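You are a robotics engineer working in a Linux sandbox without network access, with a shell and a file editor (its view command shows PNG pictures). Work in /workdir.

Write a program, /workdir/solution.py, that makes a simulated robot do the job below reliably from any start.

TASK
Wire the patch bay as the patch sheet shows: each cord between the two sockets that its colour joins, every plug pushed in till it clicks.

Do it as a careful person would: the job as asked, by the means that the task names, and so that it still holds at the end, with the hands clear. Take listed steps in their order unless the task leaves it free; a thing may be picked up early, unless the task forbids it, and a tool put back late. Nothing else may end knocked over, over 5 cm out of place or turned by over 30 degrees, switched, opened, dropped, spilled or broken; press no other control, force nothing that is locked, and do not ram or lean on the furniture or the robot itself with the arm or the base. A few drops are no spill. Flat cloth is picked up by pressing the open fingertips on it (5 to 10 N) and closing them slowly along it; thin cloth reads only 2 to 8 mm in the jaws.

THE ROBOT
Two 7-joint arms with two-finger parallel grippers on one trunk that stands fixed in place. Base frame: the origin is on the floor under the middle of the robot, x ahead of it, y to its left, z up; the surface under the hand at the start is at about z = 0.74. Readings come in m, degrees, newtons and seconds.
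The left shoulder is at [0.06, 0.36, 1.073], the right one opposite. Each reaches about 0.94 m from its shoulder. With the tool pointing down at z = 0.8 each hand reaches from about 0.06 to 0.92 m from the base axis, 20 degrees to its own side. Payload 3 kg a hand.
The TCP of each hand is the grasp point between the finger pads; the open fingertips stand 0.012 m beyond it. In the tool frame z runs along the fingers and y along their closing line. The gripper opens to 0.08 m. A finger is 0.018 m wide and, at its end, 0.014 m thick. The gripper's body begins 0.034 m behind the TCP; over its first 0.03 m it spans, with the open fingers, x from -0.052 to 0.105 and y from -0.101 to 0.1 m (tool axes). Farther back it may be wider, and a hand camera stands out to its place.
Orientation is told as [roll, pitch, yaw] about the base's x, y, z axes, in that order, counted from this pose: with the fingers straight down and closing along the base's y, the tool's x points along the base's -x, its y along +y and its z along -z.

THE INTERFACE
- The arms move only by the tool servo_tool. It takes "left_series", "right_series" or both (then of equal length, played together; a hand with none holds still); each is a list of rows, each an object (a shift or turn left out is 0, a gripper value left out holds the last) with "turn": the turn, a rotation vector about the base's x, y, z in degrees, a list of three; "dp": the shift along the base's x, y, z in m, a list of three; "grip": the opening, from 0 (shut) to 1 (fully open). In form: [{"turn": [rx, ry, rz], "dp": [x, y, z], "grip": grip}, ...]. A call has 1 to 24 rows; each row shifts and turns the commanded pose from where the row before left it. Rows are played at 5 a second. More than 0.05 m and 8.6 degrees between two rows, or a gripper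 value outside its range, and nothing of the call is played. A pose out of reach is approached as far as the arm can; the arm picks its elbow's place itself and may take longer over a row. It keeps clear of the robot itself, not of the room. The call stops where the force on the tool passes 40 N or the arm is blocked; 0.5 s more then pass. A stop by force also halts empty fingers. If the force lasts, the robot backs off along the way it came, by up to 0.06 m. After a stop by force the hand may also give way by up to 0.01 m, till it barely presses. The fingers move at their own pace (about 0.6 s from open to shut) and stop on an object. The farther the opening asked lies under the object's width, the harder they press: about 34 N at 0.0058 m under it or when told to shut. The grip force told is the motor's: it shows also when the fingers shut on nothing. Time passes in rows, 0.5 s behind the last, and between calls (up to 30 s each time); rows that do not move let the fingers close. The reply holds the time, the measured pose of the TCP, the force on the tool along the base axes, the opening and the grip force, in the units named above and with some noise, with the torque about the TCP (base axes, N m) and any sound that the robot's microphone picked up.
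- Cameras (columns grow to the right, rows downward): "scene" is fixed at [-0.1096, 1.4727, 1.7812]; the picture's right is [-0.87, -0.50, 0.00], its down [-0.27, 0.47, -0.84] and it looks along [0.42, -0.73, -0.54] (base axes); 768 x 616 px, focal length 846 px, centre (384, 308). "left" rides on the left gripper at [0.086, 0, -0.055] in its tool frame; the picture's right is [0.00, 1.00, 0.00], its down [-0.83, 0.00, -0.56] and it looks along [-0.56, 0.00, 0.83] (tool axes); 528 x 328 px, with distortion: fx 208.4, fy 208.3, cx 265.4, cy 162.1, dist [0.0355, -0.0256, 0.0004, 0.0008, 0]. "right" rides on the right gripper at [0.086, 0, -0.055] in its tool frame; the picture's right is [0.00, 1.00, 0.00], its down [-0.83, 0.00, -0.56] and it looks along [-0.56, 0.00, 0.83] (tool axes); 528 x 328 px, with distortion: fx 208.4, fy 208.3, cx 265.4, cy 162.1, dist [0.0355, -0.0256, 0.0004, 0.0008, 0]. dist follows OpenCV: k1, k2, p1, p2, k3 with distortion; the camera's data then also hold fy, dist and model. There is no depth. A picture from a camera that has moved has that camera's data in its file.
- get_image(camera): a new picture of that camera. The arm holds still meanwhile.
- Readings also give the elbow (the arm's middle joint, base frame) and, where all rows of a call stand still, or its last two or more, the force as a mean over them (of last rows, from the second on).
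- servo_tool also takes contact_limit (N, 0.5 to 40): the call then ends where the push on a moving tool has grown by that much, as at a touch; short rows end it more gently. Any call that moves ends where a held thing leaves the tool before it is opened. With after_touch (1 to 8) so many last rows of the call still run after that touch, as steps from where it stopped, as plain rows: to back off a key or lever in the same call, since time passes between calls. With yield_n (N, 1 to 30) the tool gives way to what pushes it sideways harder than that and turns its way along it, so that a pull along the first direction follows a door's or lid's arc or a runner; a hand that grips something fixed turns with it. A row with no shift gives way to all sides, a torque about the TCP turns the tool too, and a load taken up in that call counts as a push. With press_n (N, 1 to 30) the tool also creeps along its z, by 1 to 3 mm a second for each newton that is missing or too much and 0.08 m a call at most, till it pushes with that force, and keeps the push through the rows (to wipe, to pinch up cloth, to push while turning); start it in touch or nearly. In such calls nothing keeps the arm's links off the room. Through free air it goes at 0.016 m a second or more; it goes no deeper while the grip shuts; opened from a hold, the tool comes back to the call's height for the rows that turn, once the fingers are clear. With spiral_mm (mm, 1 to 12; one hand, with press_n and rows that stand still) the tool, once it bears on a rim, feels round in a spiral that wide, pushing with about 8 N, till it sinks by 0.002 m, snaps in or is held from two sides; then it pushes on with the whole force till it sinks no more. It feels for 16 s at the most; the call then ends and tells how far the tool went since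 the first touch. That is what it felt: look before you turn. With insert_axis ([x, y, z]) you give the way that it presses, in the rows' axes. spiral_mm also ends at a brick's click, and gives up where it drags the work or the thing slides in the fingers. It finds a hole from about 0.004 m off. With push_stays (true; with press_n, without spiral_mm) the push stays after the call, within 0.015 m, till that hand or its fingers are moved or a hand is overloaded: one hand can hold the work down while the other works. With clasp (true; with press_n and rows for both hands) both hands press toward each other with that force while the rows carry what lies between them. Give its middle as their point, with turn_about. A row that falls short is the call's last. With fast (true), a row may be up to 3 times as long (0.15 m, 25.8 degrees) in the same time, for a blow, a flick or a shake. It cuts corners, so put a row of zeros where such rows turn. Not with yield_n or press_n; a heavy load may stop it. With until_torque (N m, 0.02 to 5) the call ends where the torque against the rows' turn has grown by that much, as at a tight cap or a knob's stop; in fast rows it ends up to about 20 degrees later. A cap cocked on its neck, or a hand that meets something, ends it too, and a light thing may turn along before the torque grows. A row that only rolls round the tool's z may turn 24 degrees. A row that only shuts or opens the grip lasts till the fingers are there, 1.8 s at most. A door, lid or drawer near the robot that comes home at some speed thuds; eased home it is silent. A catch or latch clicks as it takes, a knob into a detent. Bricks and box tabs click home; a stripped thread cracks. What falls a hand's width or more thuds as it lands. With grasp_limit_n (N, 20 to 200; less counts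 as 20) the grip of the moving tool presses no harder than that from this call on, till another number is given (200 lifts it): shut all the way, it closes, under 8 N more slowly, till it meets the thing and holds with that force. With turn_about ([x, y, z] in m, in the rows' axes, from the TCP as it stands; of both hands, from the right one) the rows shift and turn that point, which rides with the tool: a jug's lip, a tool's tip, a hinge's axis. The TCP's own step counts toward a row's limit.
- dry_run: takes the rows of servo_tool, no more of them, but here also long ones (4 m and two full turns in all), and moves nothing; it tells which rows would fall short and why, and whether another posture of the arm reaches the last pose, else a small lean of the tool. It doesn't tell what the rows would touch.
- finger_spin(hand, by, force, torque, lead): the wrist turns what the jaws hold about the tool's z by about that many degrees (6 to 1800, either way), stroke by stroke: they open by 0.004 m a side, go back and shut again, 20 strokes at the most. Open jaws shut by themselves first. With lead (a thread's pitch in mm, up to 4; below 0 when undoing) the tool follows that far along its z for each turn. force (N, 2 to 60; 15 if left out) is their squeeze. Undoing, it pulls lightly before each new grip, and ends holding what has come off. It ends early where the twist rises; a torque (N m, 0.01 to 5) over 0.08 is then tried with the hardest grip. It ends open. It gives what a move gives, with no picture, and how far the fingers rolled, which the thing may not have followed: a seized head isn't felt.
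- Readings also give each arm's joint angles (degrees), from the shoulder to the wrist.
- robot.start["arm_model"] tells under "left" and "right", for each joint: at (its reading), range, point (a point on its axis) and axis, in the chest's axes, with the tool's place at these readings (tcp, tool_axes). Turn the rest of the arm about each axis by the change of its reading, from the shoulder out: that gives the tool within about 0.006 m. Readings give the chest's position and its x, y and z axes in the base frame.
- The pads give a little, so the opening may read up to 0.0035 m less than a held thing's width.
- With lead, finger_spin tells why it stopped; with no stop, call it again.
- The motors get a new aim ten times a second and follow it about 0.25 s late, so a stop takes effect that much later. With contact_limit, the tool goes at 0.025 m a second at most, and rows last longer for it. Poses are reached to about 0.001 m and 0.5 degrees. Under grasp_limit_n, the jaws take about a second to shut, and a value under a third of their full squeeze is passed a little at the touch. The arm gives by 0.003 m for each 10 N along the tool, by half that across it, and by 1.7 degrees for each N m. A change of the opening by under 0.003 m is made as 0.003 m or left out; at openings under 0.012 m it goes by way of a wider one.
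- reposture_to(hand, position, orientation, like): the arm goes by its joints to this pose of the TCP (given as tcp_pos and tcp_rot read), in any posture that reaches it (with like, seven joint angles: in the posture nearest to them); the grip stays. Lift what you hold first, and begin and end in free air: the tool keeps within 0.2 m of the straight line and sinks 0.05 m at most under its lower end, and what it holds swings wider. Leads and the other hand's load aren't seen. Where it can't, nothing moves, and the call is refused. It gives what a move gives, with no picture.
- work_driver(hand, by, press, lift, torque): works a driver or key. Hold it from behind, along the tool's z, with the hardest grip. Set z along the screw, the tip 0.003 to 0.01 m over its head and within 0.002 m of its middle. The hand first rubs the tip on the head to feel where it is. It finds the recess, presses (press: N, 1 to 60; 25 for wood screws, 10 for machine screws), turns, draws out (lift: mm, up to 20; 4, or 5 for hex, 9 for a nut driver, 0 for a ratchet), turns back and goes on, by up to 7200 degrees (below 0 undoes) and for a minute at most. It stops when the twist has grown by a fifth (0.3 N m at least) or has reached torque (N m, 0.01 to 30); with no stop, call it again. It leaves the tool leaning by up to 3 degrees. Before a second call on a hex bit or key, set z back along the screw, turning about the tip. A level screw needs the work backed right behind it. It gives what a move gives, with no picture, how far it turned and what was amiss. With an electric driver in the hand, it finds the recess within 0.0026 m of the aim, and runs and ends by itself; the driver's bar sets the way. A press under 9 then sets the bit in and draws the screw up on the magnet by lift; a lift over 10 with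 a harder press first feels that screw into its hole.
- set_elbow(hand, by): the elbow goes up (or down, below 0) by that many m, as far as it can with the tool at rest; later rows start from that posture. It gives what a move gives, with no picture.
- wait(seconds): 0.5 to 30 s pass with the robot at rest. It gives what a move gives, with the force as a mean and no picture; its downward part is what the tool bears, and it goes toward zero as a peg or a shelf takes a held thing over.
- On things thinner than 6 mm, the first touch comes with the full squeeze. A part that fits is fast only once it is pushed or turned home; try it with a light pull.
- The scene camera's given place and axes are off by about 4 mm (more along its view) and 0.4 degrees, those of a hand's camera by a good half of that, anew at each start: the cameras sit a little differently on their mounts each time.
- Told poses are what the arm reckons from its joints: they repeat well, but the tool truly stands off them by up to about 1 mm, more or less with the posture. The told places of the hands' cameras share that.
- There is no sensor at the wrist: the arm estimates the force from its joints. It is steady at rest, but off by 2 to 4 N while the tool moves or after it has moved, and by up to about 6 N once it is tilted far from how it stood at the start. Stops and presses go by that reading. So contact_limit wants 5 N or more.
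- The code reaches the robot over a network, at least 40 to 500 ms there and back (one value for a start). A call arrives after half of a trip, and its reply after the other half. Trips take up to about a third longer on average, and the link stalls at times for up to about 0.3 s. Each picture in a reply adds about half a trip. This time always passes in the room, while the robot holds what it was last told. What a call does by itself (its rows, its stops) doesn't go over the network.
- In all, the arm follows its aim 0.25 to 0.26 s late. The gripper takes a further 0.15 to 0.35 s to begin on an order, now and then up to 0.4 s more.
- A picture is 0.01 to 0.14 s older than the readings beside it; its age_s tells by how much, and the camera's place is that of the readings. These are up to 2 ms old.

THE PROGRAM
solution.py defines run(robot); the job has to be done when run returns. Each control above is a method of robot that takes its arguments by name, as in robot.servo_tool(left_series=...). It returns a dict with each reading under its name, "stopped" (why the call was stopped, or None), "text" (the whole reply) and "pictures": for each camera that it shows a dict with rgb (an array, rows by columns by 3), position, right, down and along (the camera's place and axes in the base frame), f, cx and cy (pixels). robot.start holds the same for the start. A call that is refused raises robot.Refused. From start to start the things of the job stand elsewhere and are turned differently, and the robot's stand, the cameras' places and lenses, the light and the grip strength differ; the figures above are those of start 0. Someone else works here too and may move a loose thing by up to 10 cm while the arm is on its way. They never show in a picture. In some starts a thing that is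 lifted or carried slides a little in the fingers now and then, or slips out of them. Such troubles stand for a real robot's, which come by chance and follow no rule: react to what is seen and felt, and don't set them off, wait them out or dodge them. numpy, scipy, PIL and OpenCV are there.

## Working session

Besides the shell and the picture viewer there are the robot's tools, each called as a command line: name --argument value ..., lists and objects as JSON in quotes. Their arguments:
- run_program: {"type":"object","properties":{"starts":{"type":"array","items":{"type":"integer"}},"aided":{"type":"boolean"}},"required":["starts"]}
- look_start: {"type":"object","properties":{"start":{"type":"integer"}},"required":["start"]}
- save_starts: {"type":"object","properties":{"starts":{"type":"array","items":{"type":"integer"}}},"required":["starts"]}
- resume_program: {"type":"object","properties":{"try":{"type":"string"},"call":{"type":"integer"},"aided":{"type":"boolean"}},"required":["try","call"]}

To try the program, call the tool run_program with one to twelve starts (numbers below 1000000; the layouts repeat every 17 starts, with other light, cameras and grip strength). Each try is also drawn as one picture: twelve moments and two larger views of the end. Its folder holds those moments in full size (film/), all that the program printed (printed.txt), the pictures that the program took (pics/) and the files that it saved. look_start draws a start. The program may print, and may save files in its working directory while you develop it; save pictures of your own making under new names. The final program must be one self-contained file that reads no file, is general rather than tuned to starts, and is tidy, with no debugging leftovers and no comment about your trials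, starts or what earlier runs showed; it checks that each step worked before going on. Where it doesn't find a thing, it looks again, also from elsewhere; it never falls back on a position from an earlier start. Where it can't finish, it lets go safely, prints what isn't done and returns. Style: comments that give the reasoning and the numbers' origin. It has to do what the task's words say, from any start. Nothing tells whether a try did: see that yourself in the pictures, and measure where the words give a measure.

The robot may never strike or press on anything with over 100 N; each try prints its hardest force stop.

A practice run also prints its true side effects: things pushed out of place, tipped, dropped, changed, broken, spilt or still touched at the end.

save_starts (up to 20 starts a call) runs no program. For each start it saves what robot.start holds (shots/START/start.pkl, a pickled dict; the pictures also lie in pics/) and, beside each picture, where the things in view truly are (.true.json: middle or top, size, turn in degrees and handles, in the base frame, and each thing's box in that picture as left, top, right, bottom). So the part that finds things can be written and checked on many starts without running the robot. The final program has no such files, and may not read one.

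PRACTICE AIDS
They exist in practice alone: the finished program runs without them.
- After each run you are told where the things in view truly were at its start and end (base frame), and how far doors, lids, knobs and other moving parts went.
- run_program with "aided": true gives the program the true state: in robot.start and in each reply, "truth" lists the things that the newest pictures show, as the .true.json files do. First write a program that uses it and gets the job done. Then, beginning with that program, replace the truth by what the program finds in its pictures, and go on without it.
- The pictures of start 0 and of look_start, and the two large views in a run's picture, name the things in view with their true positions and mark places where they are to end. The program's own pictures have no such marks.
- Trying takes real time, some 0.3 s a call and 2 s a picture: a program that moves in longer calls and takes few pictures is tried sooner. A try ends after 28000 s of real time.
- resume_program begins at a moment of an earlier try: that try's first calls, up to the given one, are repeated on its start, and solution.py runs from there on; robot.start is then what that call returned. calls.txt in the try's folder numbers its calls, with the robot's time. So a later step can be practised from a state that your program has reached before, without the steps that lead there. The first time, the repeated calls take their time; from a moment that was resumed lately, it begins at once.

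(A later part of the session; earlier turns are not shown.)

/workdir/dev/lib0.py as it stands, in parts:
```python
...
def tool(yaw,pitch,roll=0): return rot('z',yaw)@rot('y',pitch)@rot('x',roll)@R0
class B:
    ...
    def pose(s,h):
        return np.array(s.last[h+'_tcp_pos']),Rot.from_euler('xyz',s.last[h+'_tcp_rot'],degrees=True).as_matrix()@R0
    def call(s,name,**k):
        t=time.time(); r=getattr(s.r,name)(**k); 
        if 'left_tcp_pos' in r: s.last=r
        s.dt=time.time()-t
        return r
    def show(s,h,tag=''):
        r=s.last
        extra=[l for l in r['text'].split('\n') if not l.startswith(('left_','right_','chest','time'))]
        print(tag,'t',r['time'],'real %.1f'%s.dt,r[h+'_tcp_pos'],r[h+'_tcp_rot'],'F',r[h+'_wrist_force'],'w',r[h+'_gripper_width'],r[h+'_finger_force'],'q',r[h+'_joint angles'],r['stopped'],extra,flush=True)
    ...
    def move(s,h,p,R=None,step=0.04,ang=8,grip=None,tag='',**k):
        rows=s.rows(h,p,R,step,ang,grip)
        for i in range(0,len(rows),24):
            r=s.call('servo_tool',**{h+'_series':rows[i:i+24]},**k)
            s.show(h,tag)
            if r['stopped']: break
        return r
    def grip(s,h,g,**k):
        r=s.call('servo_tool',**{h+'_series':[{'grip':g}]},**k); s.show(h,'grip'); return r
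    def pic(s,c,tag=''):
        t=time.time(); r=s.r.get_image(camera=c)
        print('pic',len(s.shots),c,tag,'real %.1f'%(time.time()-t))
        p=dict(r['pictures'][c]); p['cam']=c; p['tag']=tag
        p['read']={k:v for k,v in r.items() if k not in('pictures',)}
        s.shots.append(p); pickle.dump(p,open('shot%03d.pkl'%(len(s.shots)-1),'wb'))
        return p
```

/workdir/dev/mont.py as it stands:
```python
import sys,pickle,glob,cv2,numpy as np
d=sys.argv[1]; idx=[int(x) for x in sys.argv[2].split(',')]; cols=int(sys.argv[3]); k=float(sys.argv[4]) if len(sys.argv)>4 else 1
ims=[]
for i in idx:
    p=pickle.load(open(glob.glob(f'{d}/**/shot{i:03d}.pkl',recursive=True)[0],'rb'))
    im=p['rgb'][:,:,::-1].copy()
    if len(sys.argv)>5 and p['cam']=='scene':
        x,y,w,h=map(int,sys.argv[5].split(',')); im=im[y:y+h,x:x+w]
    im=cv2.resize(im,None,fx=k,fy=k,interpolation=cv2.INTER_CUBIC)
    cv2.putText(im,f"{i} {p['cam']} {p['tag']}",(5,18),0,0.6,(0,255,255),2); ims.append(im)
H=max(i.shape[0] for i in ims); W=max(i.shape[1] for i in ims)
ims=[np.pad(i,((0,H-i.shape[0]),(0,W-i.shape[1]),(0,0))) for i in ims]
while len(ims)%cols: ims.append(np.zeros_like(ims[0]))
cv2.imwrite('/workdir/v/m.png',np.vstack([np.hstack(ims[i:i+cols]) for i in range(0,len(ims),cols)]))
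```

View /workdir/v/m1.png

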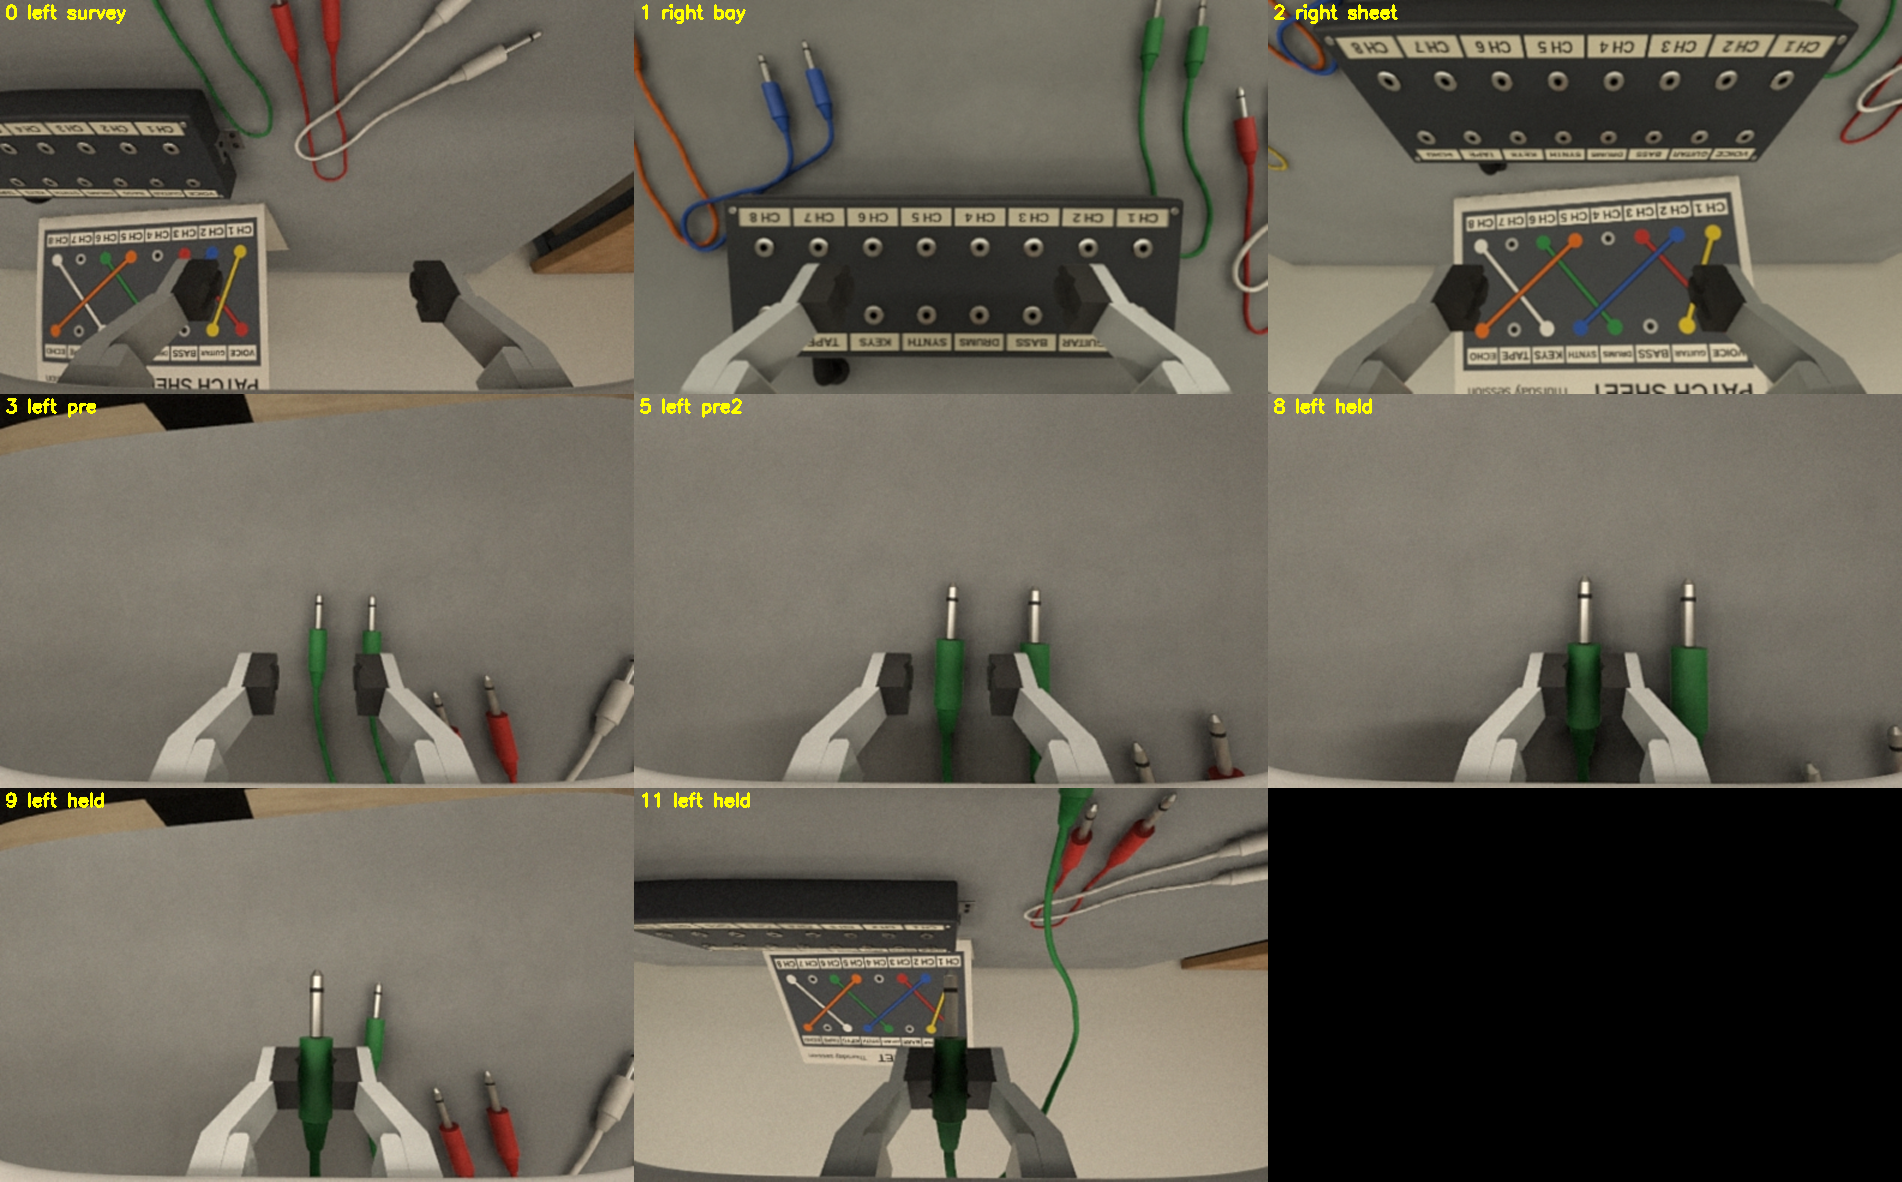

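View /workdir/v/m.png

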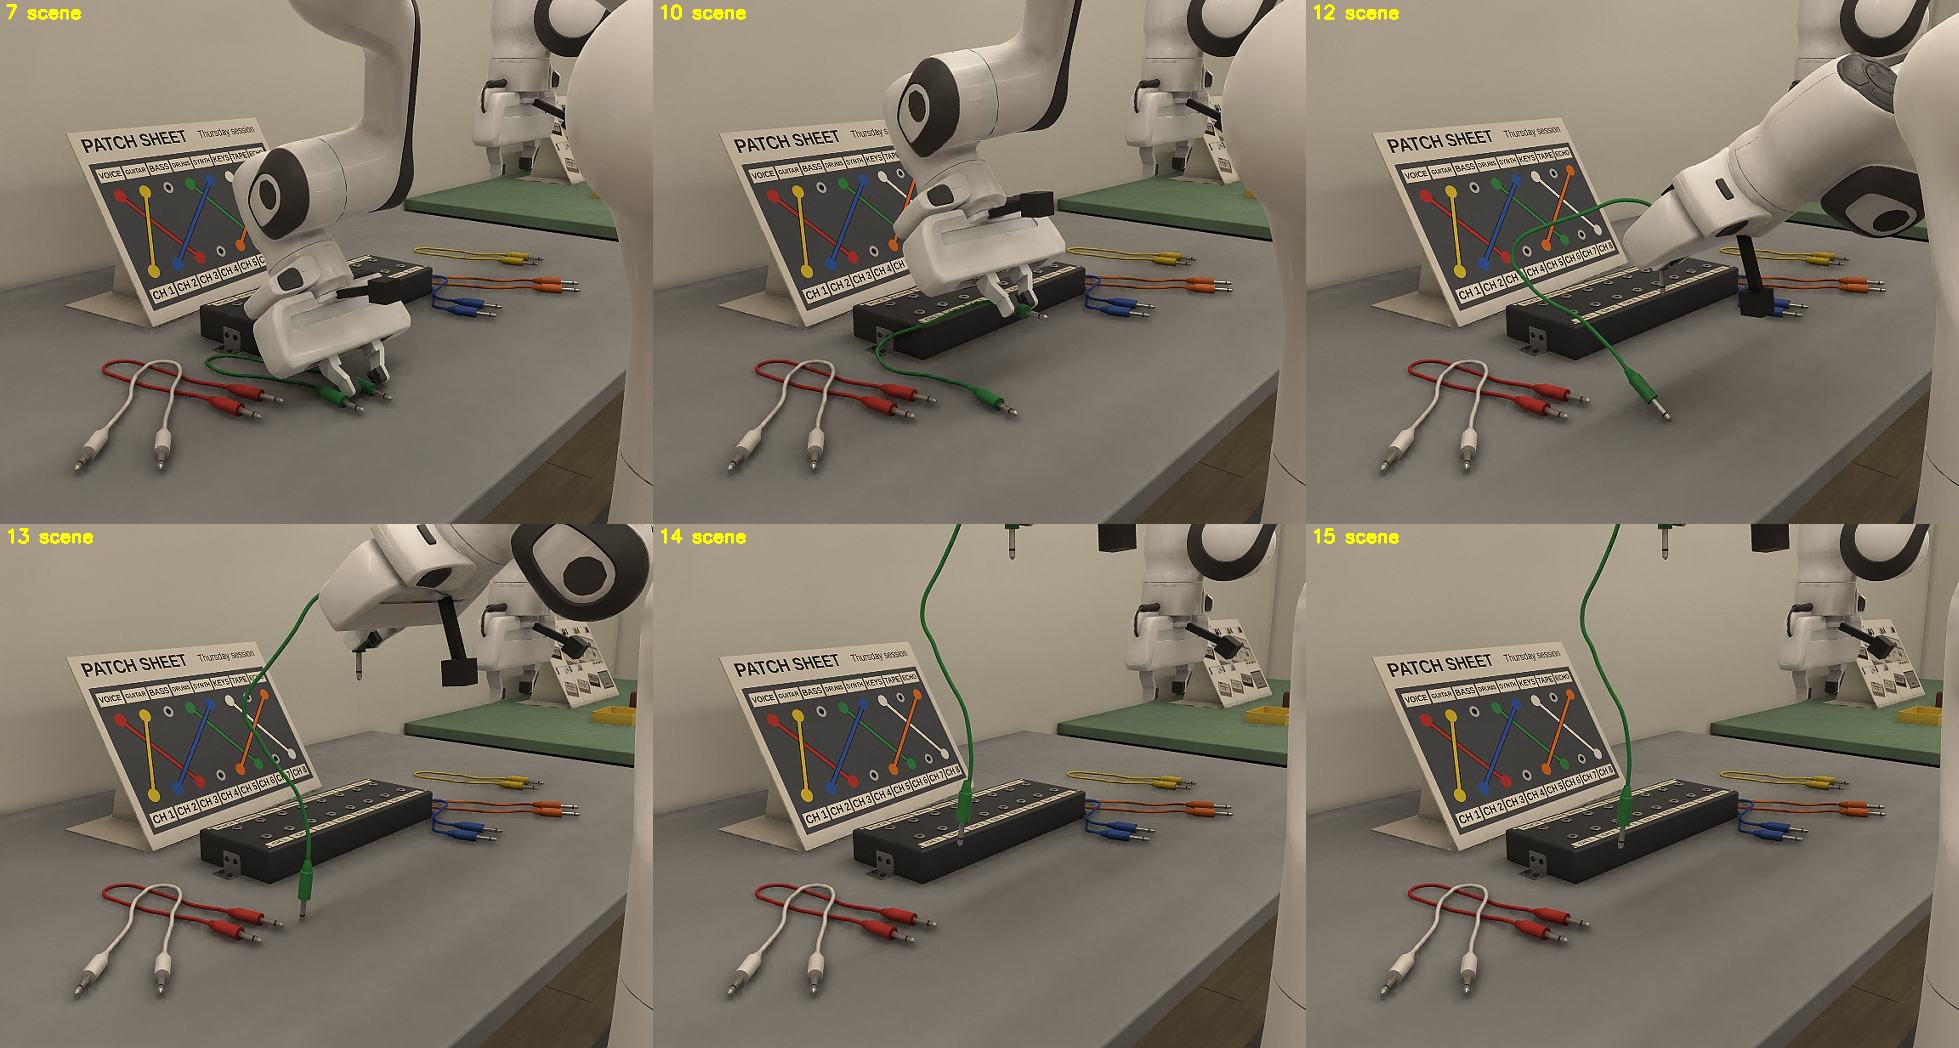

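```bash
cd /workdir; cat > dev/camu.py <<'EOF'
import numpy as np, cv2, pickle, glob
def load(d,i): return pickle.load(open(glob.glob(f'/workdir/runs/{d}*/shot{i:03d}.pkl')[0],'rb'))
def KD(p):
    return np.array([[p['f'],0,p['cx']],[0,p.get('fy',p['f']),p['cy']],[0,0,1.]]),np.array(p.get('dist',np.zeros(5)),float)
def RC(p):
    M=np.array([p['right'],p['down'],p['along']],float); u,_,v=np.linalg.svd(M); return u@v,np.array(p['position'],float)
def proj(p,X):
    K,D=KD(p); R,C=RC(p); Y=(np.atleast_2d(X)-C)@R.T
    return cv2.projectPoints(Y,np.zeros(3),np.zeros(3),K,D)[0][:,0]
def rays(p,uv):
    K,D=KD(p); R,C=RC(p); n=cv2.undistortPoints(np.atleast_2d(np.array(uv,float))[:,None],K,D)[:,0]
    d=np.c_[n,np.ones(len(n))]@R; return C,d/np.linalg.norm(d,axis=1)[:,None]
def onz(p,uv,z):
    C,d=rays(p,uv); return C+d*((z-C[2])/d[:,2])[:,None]
def tri(obs):
    A=np.zeros((3,3)); b=np.zeros(3)
    for p,uv in obs:
        C,d=rays(p,uv); M=np.eye(3)-np.outer(d[0],d[0]); A+=M; b+=M@C
    return np.linalg.solve(A,b)
def ortho(p,x0,x1,y0,y1,z,res):
    xs=np.arange(x1,x0,-res); ys=np.arange(y1,y0,-res)
    X,Y=np.meshgrid(xs,ys,indexing='ij'); uv=proj(p,np.c_[X.ravel(),Y.ravel(),np.full(X.size,z)]).reshape(*X.shape,2).astype(np.float32)
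    return cv2.remap(p['rgb'],uv[...,0],uv[...,1],cv2.INTER_CUBIC)
EOF
cat > /tmp/a.py <<'EOF'
import sys; sys.path.insert(0,'/workdir/dev')
from camu import *
np.set_printoptions(precision=4,suppress=True)
a=load('002',1); b=load('002',2)
A=lambda x,y:((x-634)/1.2,y/1.2); Bq=lambda x,y:((x-1268)/1.2,y/1.2)
for n,u,v in [('f8',(764,247),(1388,81)),('f1',(1143,248),(1782,80)),('f4',(979,247),(1614,80)),('b6',(873,315),(1519,137)),('b3',(1032,315),(1654,136)),('b4',(979,315),(1608,137)),('scr',(733,210),(1329,41)),('scr',(1174,211),(1842,39))]:
    print(n,tri([(a,A(*u)),(b,Bq(*v))]))
print(a['position'],b['position'])
s=pickle.load(open('/workdir/shots/16/start.pkl','rb'))['pictures']['scene']
print('sheet',tri([(s,(181,384)),(b,Bq(1738,177))]), tri([(s,(376,309)),(b,Bq(1455,199))]))
print('red dot',tri([(s,(141,231)),(load('002',0),(241/1.2,329/1.2))]),'y1',tri([(s,(181,319)),(b,Bq(1713,232))]),'y2',tri([(s,(171,226)),(b,Bq(1687,325))]),'o8',tri([(s,(310,201)),(b,Bq(1482,330))]),'w8',tri([(s,(343,270)),(b,Bq(1481,246))]))
o=ortho(a,0.5,0.75,-0.2,0.22,0.776,0.0004)
cv2.imwrite('/workdir/v/a.png',o[:,:,::-1])
EOF
python3 /tmp/a.py; grep -n "stopped" runs/002_start16/printed.txt | cut -c1-200
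```

```text
f8 [ 0.6346 -0.1612  0.7769]
f1 [0.6347 0.1609 0.7773]
f4 [0.6357 0.0234 0.7736]
b6 [ 0.6982 -0.0703  0.7716]
b3 [0.6992 0.0717 0.7693]
b4 [0.6985 0.0235 0.7713]
scr [ 0.6026 -0.1853  0.7775]
scr [0.6031 0.1869 0.7757]
[0.5735 0.0001 0.9897] [ 0.5228 -0.      0.9729]
sheet [0.7906 0.2102 0.7494] [ 0.8447 -0.2025  0.7486]
red dot [0.9   0.178 0.913] y1 [0.8328 0.1742 0.813 ] y2 [0.8984 0.1344 0.9164] o8 [ 0.9389 -0.1528  0.9161] w8 [ 0.8723 -0.1562  0.8149]
2:dict_keys(['stopped', 'text', 'time', 'left_tcp_pos', 'left_tcp_rot', 'left_wrist_force', 'left_moment', 'left_gripper_width', 'left_finger_force', 'left_joint angles', 'left_elbow', 'right_tcp_pos'
33: t 15.0 real 2.1 [0.4515, 0.1783, 0.7552] [0.3, 39.9, -5.5] F [1.1, 1.5, 1.3] w 0.0317 0.0 q [11.3, 36.2, 9.7, 118.9, 4.4, 64.1, 12.2] stopped in row 5 (left hand): the force on the tool changed by
35: t 16.7 real 1.3 [0.4514, 0.1782, 0.7552] [0.2, 40.0, -5.6] F [0.6, 1.2, 0.4] w 0.0317 0.0 q [11.3, 36.3, 9.7, 118.9, 4.4, 64.1, 12.1] stopped in row 3 (left hand): the force on the tool changed by
```

View /workdir/v/a.png

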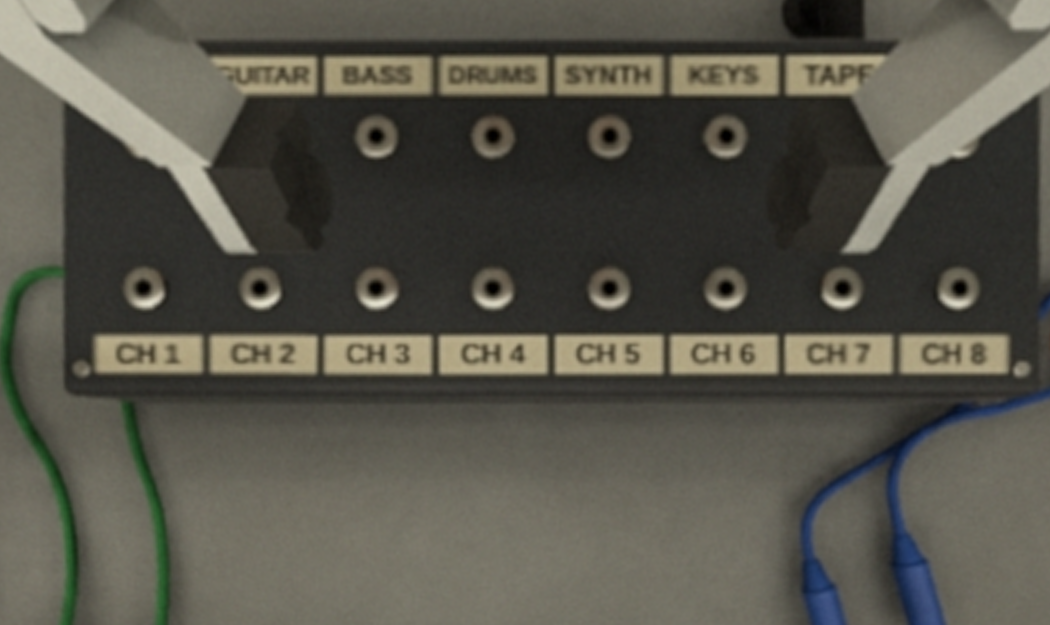

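```bash
cd /workdir; cat > dev/e2.py <<'EOF'
def sock(row,k): return np.array([0.6348+0.06*row,0.161-0.046*(k-1),0.778])
def pick(b,h,c,yaw,tilt):
    ax=np.array([np.cos(np.radians(yaw)),np.sin(np.radians(yaw)),0])
    c=np.array(c); tip=c-0.0365*ax
    zt=0.74+0.012*np.cos(np.radians(tilt))+0.009*np.sin(np.radians(tilt))+0.0007
    g=tip+0.052*ax; g[2]=zt
    R=tool(yaw,tilt)
    b.move(h,g+[0,0,0.10],R,grip=0.35)
    b.move(h,g+[0,0,0.015],R)
    b.move(h,g,R,step=0.005,contact_limit=8)
    b.grip(h,0); b.pic('scene','grasp')
    p,R=b.pose(h)
    return R.T@(tip-p), R.T@(-ax)
def insert(b,h,s,tip,R):
    p=s+[0,0,0.03]-R@tip
    b.move(h,p,R); b.pic('scene','above'); b.pic(h,'above')
    b.move(h,s+[0,0,0.004]-R@tip,R,step=0.01); b.pic(h,'near')
    for i in range(3):
        r=b.move(h,b.pose(h)[0]+[0,0,-0.006],R,step=0.003,contact_limit=8,tag='in')
        if r['stopped']: break
    r=b.call('servo_tool',**{h+'_series':[{}]*10},press_n=25,spiral_mm=4,insert_axis=[0,0,-1]); b.show(h,'press'); print(r['text'])
    print('tip',b.pose(h)[0]+b.pose(h)[1]@tip)
    b.pic('scene','in'); b.pic(h,'in')
    b.grip(h,0.35)
    p,R=b.pose(h)
    b.move(h,p-0.06*R[:,2],R)
    b.move(h,p+[-0.12,0,0.2],tool(0,-10)); b.pic('scene','out'); p=b.pic(h,'out')
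    print([t for t in p['read']['truth'] if 'green' in t['name']])
def run(robot):
    b=B(robot)
    b.move('right',[0.50,-0.35,1.05],tool(0,0))
    tip,a=pick(b,'left',[0.443,0.18,0.747],-6,48); print(tip,a)
    b.move('left',[0.45,0.18,0.90],tool(0,20))
    b.move('left',[0.42,0.12,1.14],tool(0,0)); b.pic('scene','hang')
    b.move('left',[0.40,0.10,1.06],tool(0,-10)); b.pic('scene','touch')
    b.move('left',[0.55,0.06,0.93],tool(0,-30)); b.pic('scene','lay')
    insert(b,'left',sock(1,4),tip,tool(0,-42))
EOF
cat dev/lib0.py dev/e2.py > solution.py
```

```text
(no output)
```

run_program --starts '[16]' --aided true

```text
start 16: the program ran to its end; ended at 45 s after 27 calls; force stops 0; side effects: none; picture: runs/003_start16/film.png
truly, at the start (base frame, m): green patch cord middle [0.57, 0.21, 0.743]; green cord plug middle [0.443, 0.18, 0.747], turned 84.0 degrees; green cord plug middle [0.449, 0.222, 0.747], turned -98.0 degrees; red patch cord middle [0.648, 0.309, 0.743]; red cord plug middle [0.528, 0.272, 0.747], turned 102.0 degrees; red cord plug middle [0.52, 0.309, 0.747], turned 96.0 degrees; white patch cord middle [0.62, 0.34, 0.746]; white cord plug middle [0.509, 0.41, 0.747], turned 49.0 degrees; white cord plug middle [0.559, 0.453, 0.747], turned 37.0 degrees; blue patch cord middle [0.587, -0.188, 0.745]; blue cord plug middle [0.499, -0.166, 0.747], turned -74.0 degrees; blue cord plug middle [0.488, -0.125, 0.747], turned 106.0 degrees; orange patch cord middle [0.564, -0.281, 0.743]; orange cord plug middle [0.46, -0.355, 0.747], turned -64.0 degrees; orange cord plug middle [0.442, -0.317, 0.747], turned 116.0 degrees; yellow patch cord middle [0.694, -0.429, 0.743]
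truly, at the end (base frame, m): green patch cord middle [0.691, 0.103, 0.819]; green cord plug middle [0.688, 0.021, 0.796], turned 6.0 degrees; green cord plug middle [0.551, 0.09, 0.761], turned -61.0 degrees; red patch cord middle [0.648, 0.309, 0.743]; red cord plug middle [0.528, 0.272, 0.747], turned 102.0 degrees; red cord plug middle [0.52, 0.309, 0.747], turned 96.0 degrees; white patch cord middle [0.62, 0.34, 0.746]; white cord plug middle [0.509, 0.41, 0.747], turned 49.0 degrees; white cord plug middle [0.559, 0.453, 0.747], turned 37.0 degrees; blue patch cord middle [0.587, -0.188, 0.745]; blue cord plug middle [0.499, -0.166, 0.747], turned -74.0 degrees; blue cord plug middle [0.488, -0.125, 0.747], turned 106.0 degrees; orange patch cord middle [0.564, -0.281, 0.743]; orange cord plug middle [0.46, -0.355, 0.747], turned -64.0 degrees; orange cord plug middle [0.442, -0.317, 0.747], turned 116.0 degrees; yellow patch cord middle [0.694, -0.429, 0.743]
since the first touch: [-0.0062, -0.0004, -0.032]', 'heard: snap', 'stopped in row 10 (left hand): it sank and bears again, or is held from two sides; the commanded pose is now the measured one']
time: 39.7
left_tcp_pos: [0.6797, 0.0215, 0.8074]
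left_tcp_rot: [0.2, -46.4, 1.1]
left_wrist_force: [-1.4, -0.9, 3.4]
left_mean force: [-2.23, 0.12, 9.65]
left_moment: [0.01, -0.01, -0.05]
left_gripper_width: 0.0129
left_finger_force: 35.7
left_joint angles: [4.8, 47.1, 27.9, 101.8, -113.1, 35.5, 119.9]
left_elbow: [0.337, 0.2979, 1.235]
right_tcp_pos: [0.4995, -0.35, 1.0499]
right_tcp_rot: [0.0, 0.0, 0.0]
right_wrist_force: [-1.5, -0.8, -1.5]
right_mean force: [-0.43, -0.14, 0.12]
right_moment: [0.08, -0.18, 0.11]
right_gripper_width: 0.08
right_finger_force: 0.0
right_joint angles: [2.7, -17.2, -1.3, 140.5, -0.5, 56.6, 1.7]
right_elbow: [0.0462, -0.363, 1.3991]
left joints allow a turn about the tool's z of: [330.0, 0.0]
the left tool went since the first touch: [-0.0062, -0.0004, -0.032]
chest position: [-0.0001, -0.0, 1.0731]
chest axes: [[1.0, 0.0, 0.0], [0.0, 1.0, 0.0001], [0.0, -0.0001, 1.0]]
heard: snap
stopped in row 10 (left hand): it sank and bears again, or is held from two sides; the commanded pose is now the measured one
tip [0.69230757 0.02242421 0.75662092]
pic 7 scene in real 1.9
pic 8 left in real 1.0
grip t 41.4 real 1.3 [0.6797, 0.0215, 0.8074] [0.2, -46.3, 1.1] F [-0.9, -0.3, 2.1] w 0.0279 0.0 q [4.7, 47.1, 28.1, 101.8, -113.2, 35.7, 119.9] None ["left joints allow a turn about the tool's z of: [330.0, 0.0]"]
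 t 42.5 real 0.8 [0.6366, 0.0205, 0.8484] [0.2, -46.4, 1.1] F [-1.7, -0.4, 0.7] w 0.0279 0.1 q [-5.8, 41.7, 41.5, 112.6, -113.5, 42.5, 118.9] None ["left joints allow a turn about the tool's z of: [330.0, 0.0]"]
 t 44.2 real 1.5 [0.5602, 0.021, 1.0074] [-0.1, -10.0, 0.1] F [0.4, -0.2, -0.6] w 0.0279 0.1 q [-30.9, 27.4, 72.0, 116.0, -41.1, 53.6, 62.0] None ["left joints allow a turn about the tool's z of: [280.0, -70.0]"]
pic 9 scene out real 1.3
pic 10 left out real 1.0
[{'name': 'green patch cord', 'centre': [0.691, 0.103, 0.819], 'corners': [[0.746, 0.151, 0.817], [0.727, 0.16, 0.794], [0.579, 0.093, 0.779], [0.688, 0.021, 0.829]], 'top_z': 0.862}, {'name': 'green cord plug', 'centre': [0.688, 0.021, 0.796], 'size': [0.014, 0.014, 0.073], 'yaw': 6.0, 'tilt': 0, 'foot_top_z': [0.759, 0.832]}, {'name': 'green cord plug', 'centre': [0.551, 0.09, 0.761], 'size': [0.014, 0.014, 0.073], 'yaw': -61.0, 'tilt': 57, 'foot_top_z': [0.733, 0.79]}]
```

```bash
cd /workdir; grep -E "^(in|press| t|grip|\[)" runs/003_start16/printed.txt | cut -c1-150 | head -24; python3 dev/mont.py runs/003_start16 1,2,3,4,7,9,5,6,8 3 1.1 50,50,560,450
```

```text
 t 1.2 real 1.0 [0.5001, -0.3498, 1.0509] [0.2, -0.1, 0.0] F [-1.9, 0.1, -0.8] w 0.08 0.1 q [2.7, -17.2, -1.4, 140.4, -0.3, 56.6, 1.5] None ["right jo
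 t 3.5 real 1.8 [0.4577, 0.1777, 0.8561] [-0.2, 48.0, -6.3] F [1.8, 0.3, -0.2] w 0.0277 0.0 q [11.3, 29.0, 9.2, 113.4, 6.8, 84.7, 11.4] None ["left jo
 t 4.8 real 1.1 [0.4592, 0.1791, 0.7697] [-0.2, 48.0, -6.3] F [1.8, 0.2, -0.3] w 0.0277 0.0 q [11.9, 39.7, 8.3, 110.9, 5.7, 76.6, 10.7] None ["left jo
 t 6.1 real 1.2 [0.4581, 0.1779, 0.7557] [0.2, 48.1, -5.6] F [2.3, 1.2, 0.0] w 0.0277 0.0 q [12.2, 41.5, 8.2, 110.4, 5.7, 75.3, 11.1] None ["left join
grip t 7.5 real 2.7 [0.458, 0.1781, 0.7556] [0.2, 48.1, -5.6] F [2.4, 1.1, 0.1] w 0.0131 35.6 q [12.1, 41.5, 8.2, 110.4, 5.7, 75.3, 11.1] None ["left 
[0.02806771 0.00052786 0.04416157] [0.66781628 0.00438315 0.74431324]
 t 9.3 real 2.8 [0.4503, 0.1803, 0.8995] [0.2, 19.9, 0.3] F [2.1, 0.2, -1.3] w 0.0131 35.9 q [13.0, 5.8, 9.2, 137.1, 7.7, 55.9, 17.2] None ["left join
 t 11.4 real 3.9 [0.4197, 0.12, 1.1414] [-0.1, -0.1, -0.3] F [-0.3, 1.1, -1.8] w 0.0131 36.3 q [16.9, -23.6, 14.6, 131.8, 6.2, 71.0, 28.1] None ["left
 t 13.0 real 2.9 [0.4, 0.1001, 1.0596] [0.0, -9.9, 0.1] F [0.1, 0.0, 1.8] w 0.0131 35.8 q [17.8, -25.6, 20.9, 147.4, 3.8, 48.9, 35.2] None ["left join
 t 15.3 real 4.2 [0.5502, 0.0588, 0.93] [0.0, -29.9, 0.1] F [-2.8, 0.9, 1.3] w 0.0131 36.0 q [4.4, 12.6, 25.7, 132.0, -64.9, 21.2, 87.0] None ["left j
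 t 17.1 real 4.4 [0.6866, 0.0233, 0.8598] [0.0, -42.0, -0.1] F [-1.8, 0.7, 1.1] w 0.0131 36.2 q [13.4, 38.6, 15.6, 102.7, -93.8, 24.3, 107.2] None ["l
 t 18.9 real 2.5 [0.6861, 0.0215, 0.8393] [0.0, -42.3, -0.1] F [-2.7, 0.5, 11.5] w 0.0131 35.8 q [14.4, 41.1, 14.8, 101.3, -97.2, 24.4, 110.6] None ["
in t 20.6 real 2.3 [0.6856, 0.0219, 0.8392] [0.0, -42.3, -0.2] F [-0.8, -0.7, 0.8] w 0.0131 35.9 q [14.4, 41.0, 14.7, 101.5, -97.2, 24.2, 110.6] stopp
press t 39.7 real 40.4 [0.6797, 0.0215, 0.8074] [0.2, -46.4, 1.1] F [-1.4, -0.9, 3.4] w 0.0129 35.7 q [4.8, 47.1, 27.9, 101.8, -113.1, 35.5, 119.9] st
grip t 41.4 real 1.3 [0.6797, 0.0215, 0.8074] [0.2, -46.3, 1.1] F [-0.9, -0.3, 2.1] w 0.0279 0.0 q [4.7, 47.1, 28.1, 101.8, -113.2, 35.7, 119.9] None 
 t 42.5 real 0.8 [0.6366, 0.0205, 0.8484] [0.2, -46.4, 1.1] F [-1.7, -0.4, 0.7] w 0.0279 0.1 q [-5.8, 41.7, 41.5, 112.6, -113.5, 42.5, 118.9] None ["l
 t 44.2 real 1.5 [0.5602, 0.021, 1.0074] [-0.1, -10.0, 0.1] F [0.4, -0.2, -0.6] w 0.0279 0.1 q [-30.9, 27.4, 72.0, 116.0, -41.1, 53.6, 62.0] None ["le
[{'name': 'green patch cord', 'centre': [0.691, 0.103, 0.819], 'corners': [[0.746, 0.151, 0.817], [0.727, 0.16, 0.794], [0.579, 0.093, 0.779], [0.688,
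```

View /workdir/v/m.png

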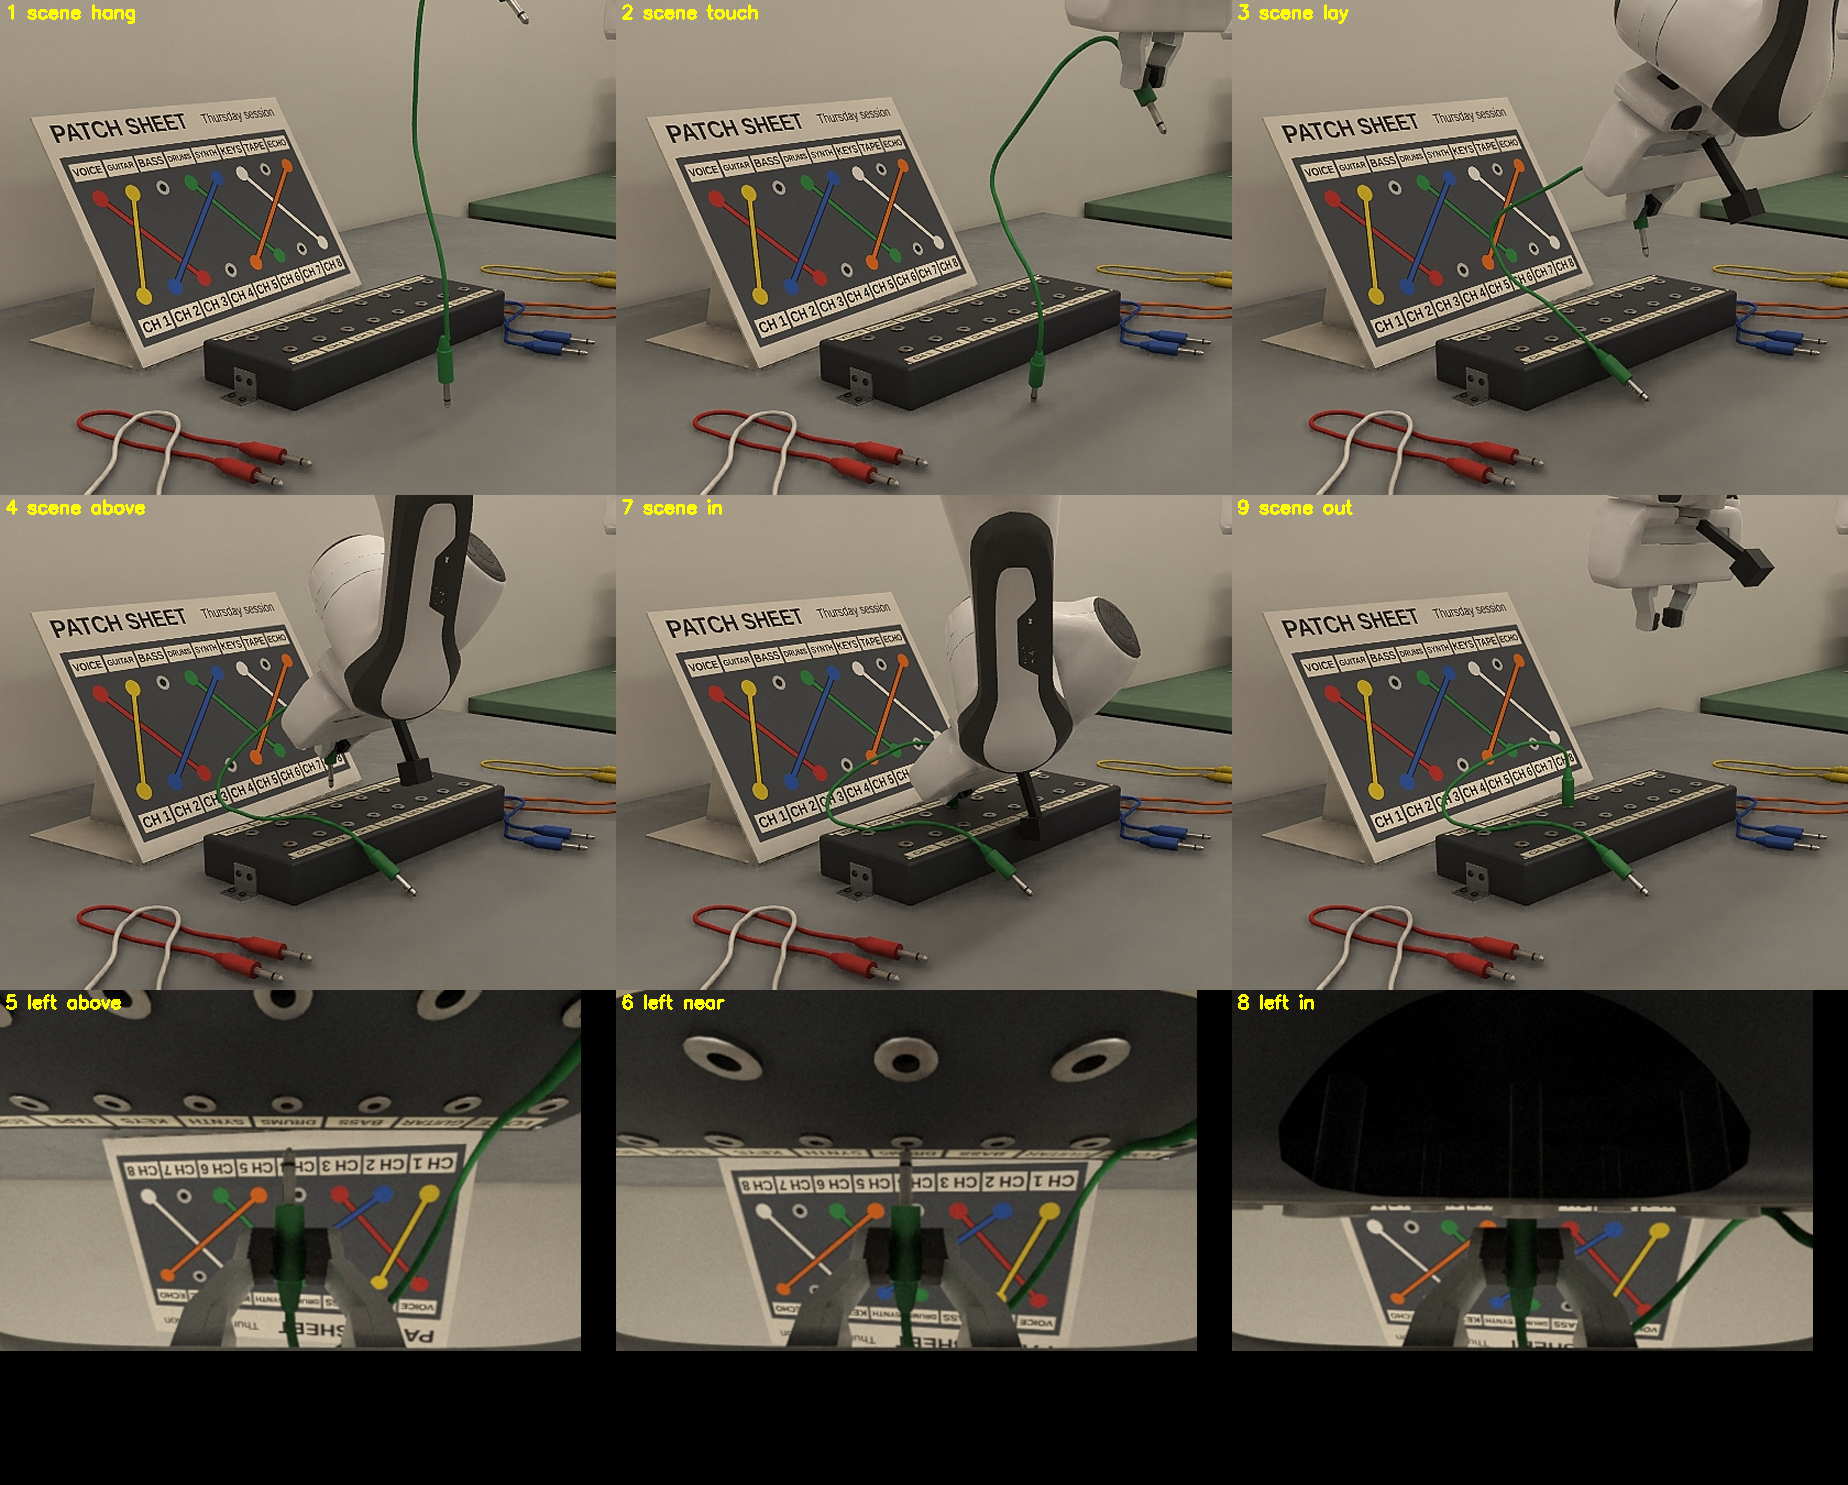

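```bash
cd /workdir; tail -3 runs/003_start16/calls.txt; cat > dev/e3.py <<'EOF'
def sock(row,k): return np.array([0.631+0.057*row,0.021-0.044*(k-4),0.789])
def pick3(b,h,c,ax,tilt):
    ax=np.array(ax,float); ax/=np.linalg.norm(ax); yaw=np.degrees(np.arctan2(ax[1],ax[0]))
    c=np.array(c); tip=c-0.0365*ax
    R=tool(yaw,tilt)
    g=tip+0.050*ax-0.004*R[:,2]
    zt=0.74+0.012*np.cos(np.radians(tilt))+0.009*np.sin(np.radians(tilt))+0.0007
    g[2]=max(g[2],zt)
    b.move(h,g+[0,0,0.10],R,grip=0.35); b.pic(h,'pre')
    b.move(h,g+[0,0,0.015],R)
    b.move(h,g,R,step=0.005,contact_limit=8)
    b.grip(h,0); b.pic('scene','grasp')
    p,R=b.pose(h)
    return R.T@(tip-p), R.T@(-ax)
def insert(b,h,s,tip,a,yaw):
    R=tool(yaw,-np.degrees(np.arctan2(a[0],a[2])))
    p=s+[0,0,0.03]-R@tip
    b.move(h,p,R); b.pic('scene','above')
    b.move(h,s+[0,0,0.004]-R@tip,R,step=0.01); b.pic(h,'near')
    r=b.move(h,s+[0,0,-0.032]-R@tip,R,step=0.004,contact_limit=8,tag='in')
    print('tip',b.pose(h)[0]+b.pose(h)[1]@tip)
    r=b.call('servo_tool',**{h+'_series':[{}]*3},press_n=20,spiral_mm=4,insert_axis=[0,0,-1]); b.show(h,'press')
    print('tip',b.pose(h)[0]+b.pose(h)[1]@tip)
    b.pic('scene','in')
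    b.grip(h,0.35)
    p,R=b.pose(h)
    b.move(h,p-0.06*R[:,2],R)
    b.move(h,p+[-0.12,0,0.2],tool(0,-10)); b.pic('scene','out'); p=b.pic(h,'out')
    print([t for t in p['read']['truth'] if 'green' in t['name']])
def run(robot):
    b=B(robot)
    tip,a=pick3(b,'left',[0.551,0.09,0.761],[0.028,0.003,0.018],12); print(tip,a)
    b.move('left',[0.55,0.09,0.88],tool(0,0)); b.pic('scene','up')
    insert(b,'left',sock(0,6),tip,a,0)
    b.call('wait',seconds=5); b.pic('scene','later')
EOF
cat dev/lib0.py dev/e3.py > solution.py
```

```text
25 44.2 s servo_tool
26 44.4 s get_image
27 44.8 s get_image
```

resume_program --try "003_start16" --call 27 --aided true

```text
start 16: the program ran to its end; ended at 79 s after 22 calls; force stops 0; side effects: none; picture: runs/004_start16/film.png
truly, at the start (base frame, m): green patch cord middle [0.57, 0.21, 0.743]; green cord plug middle [0.443, 0.18, 0.747], turned 84.0 degrees; green cord plug middle [0.449, 0.222, 0.747], turned -98.0 degrees; red patch cord middle [0.648, 0.309, 0.743]; red cord plug middle [0.528, 0.272, 0.747], turned 102.0 degrees; red cord plug middle [0.52, 0.309, 0.747], turned 96.0 degrees; white patch cord middle [0.62, 0.34, 0.746]; white cord plug middle [0.509, 0.41, 0.747], turned 49.0 degrees; white cord plug middle [0.559, 0.453, 0.747], turned 37.0 degrees; blue patch cord middle [0.587, -0.188, 0.745]; blue cord plug middle [0.499, -0.166, 0.747], turned -74.0 degrees; blue cord plug middle [0.488, -0.125, 0.747], turned 106.0 degrees; orange patch cord middle [0.564, -0.281, 0.743]; orange cord plug middle [0.46, -0.355, 0.747], turned -64.0 degrees; orange cord plug middle [0.442, -0.317, 0.747], turned 116.0 degrees; yellow patch cord middle [0.694, -0.429, 0.743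]
truly, at the end (base frame, m): green patch cord middle [0.667, -0.029, 0.91]; green cord plug middle [0.688, 0.021, 0.796], turned 6.0 degrees; green cord plug middle [0.632, -0.064, 0.795], turned -51.0 degrees; red patch cord middle [0.648, 0.309, 0.743]; red cord plug middle [0.528, 0.272, 0.747], turned 102.0 degrees; red cord plug middle [0.52, 0.309, 0.747], turned 96.0 degrees; white patch cord middle [0.62, 0.34, 0.746]; white cord plug middle [0.509, 0.41, 0.747], turned 49.0 degrees; white cord plug middle [0.559, 0.453, 0.747], turned 37.0 degrees; blue patch cord middle [0.587, -0.188, 0.745]; blue cord plug middle [0.499, -0.166, 0.747], turned -74.0 degrees; blue cord plug middle [0.488, -0.125, 0.747], turned 106.0 degrees; orange patch cord middle [0.564, -0.281, 0.743]; orange cord plug middle [0.46, -0.355, 0.747], turned -64.0 degrees; orange cord plug middle [0.442, -0.317, 0.747], turned 116.0 degrees; yellow patch cord middle [0.694, -0.429, 0.743]
2] None ["left joints allow a turn about the tool's z of: [320.0, 0.0]"]
pic 4 left near real 1.3
in t 59.7 real 3.2 [0.6282, -0.0676, 0.8408] [-0.3, -45.3, 0.2] F [-1.5, -1.4, 1.5] w 0.0131 36.1 q [8.7, 46.0, 35.5, 102.3, -104.8, 43.3, 115.5] stopped in row 4 (left hand): the force on the tool changed by as much as was asked; the commanded pose now lies on the row's line, as far along as the tool got ["left joints allow a turn about the tool's z of: [320.0, 0.0]", "stopped in row 4 (left hand): the force on the tool changed by as much as was asked; the commanded pose now lies on the row's line, as far along as the tool got"]
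tip [ 0.63068301 -0.06782319  0.78787301]
press t 67.8 real 20.0 [0.6296, -0.0641, 0.8117] [-0.3, -45.2, 0.1] F [-2.7, -0.8, 3.9] w 0.0131 36.1 q [10.0, 49.0, 33.4, 100.8, -107.8, 42.7, 118.1] stopped in row 3 (left hand): it sank and bears again, or is held from two sides; the commanded pose is now the measured one ["left joints allow a turn about the tool's z of: [330.0, 0.0]", 'the left tool went since the first touch: [0.0016, 0.0037, -0.0292]', 'heard: snap', 'stopped in row 3 (left hand): it sank and bears again, or is held from two sides; the commanded pose is now the measured one']
tip [ 0.63199023 -0.06432769  0.75876876]
pic 5 scene in real 2.1
grip t 69.5 real 1.9 [0.6296, -0.0641, 0.8117] [-0.3, -45.2, 0.1] F [-2.3, -0.8, 2.5] w 0.0281 0.1 q [10.0, 49.0, 33.4, 100.8, -107.8, 42.7, 118.1] None ["left joints allow a turn about the tool's z of: [330.0, 0.0]"]
 t 70.6 real 1.1 [0.5878, -0.0632, 0.8534] [-0.3, -45.3, 0.1] F [-0.9, 0.5, -0.1] w 0.0281 0.1 q [5.4, 41.7, 40.4, 110.3, -105.8, 46.2, 119.0] None ["left joints allow a turn about the tool's z of: [330.0, 0.0]"]
 t 72.3 real 1.8 [0.5099, -0.0652, 1.0118] [0.1, -9.7, -0.2] F [-0.4, 0.3, -0.7] w 0.0281 0.0 q [-16.9, 29.5, 69.2, 111.2, -42.2, 57.9, 71.1] None ["left joints allow a turn about the tool's z of: [290.0, -50.0]"]
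pic 6 scene out real 1.5
pic 7 left out real 1.3
[{'name': 'green patch cord', 'centre': [0.667, -0.029, 0.91], 'corners': [[0.693, 0.013, 0.874], [0.688, 0.022, 0.829], [0.632, -0.065, 0.829], [0.632, -0.065, 0.829]], 'top_z': 0.986}, {'name': 'green cord plug', 'centre': [0.688, 0.021, 0.796], 'size': [0.014, 0.014, 0.073], 'yaw': 6.0, 'tilt': 0, 'foot_top_z': [0.759, 0.832]}, {'name': 'green cord plug', 'centre': [0.632, -0.064, 0.795], 'size': [0.014, 0.014, 0.073], 'yaw': -51.0, 'tilt': 0, 'foot_top_z': [0.759, 0.832]}]
pic 8 scene later real 2.3
```

```bash
cd /workdir; python3 dev/mont.py runs/004_start16 1,2,3,5,8,7 3 1.1 50,50,560,450
```

```text
(no output)
```

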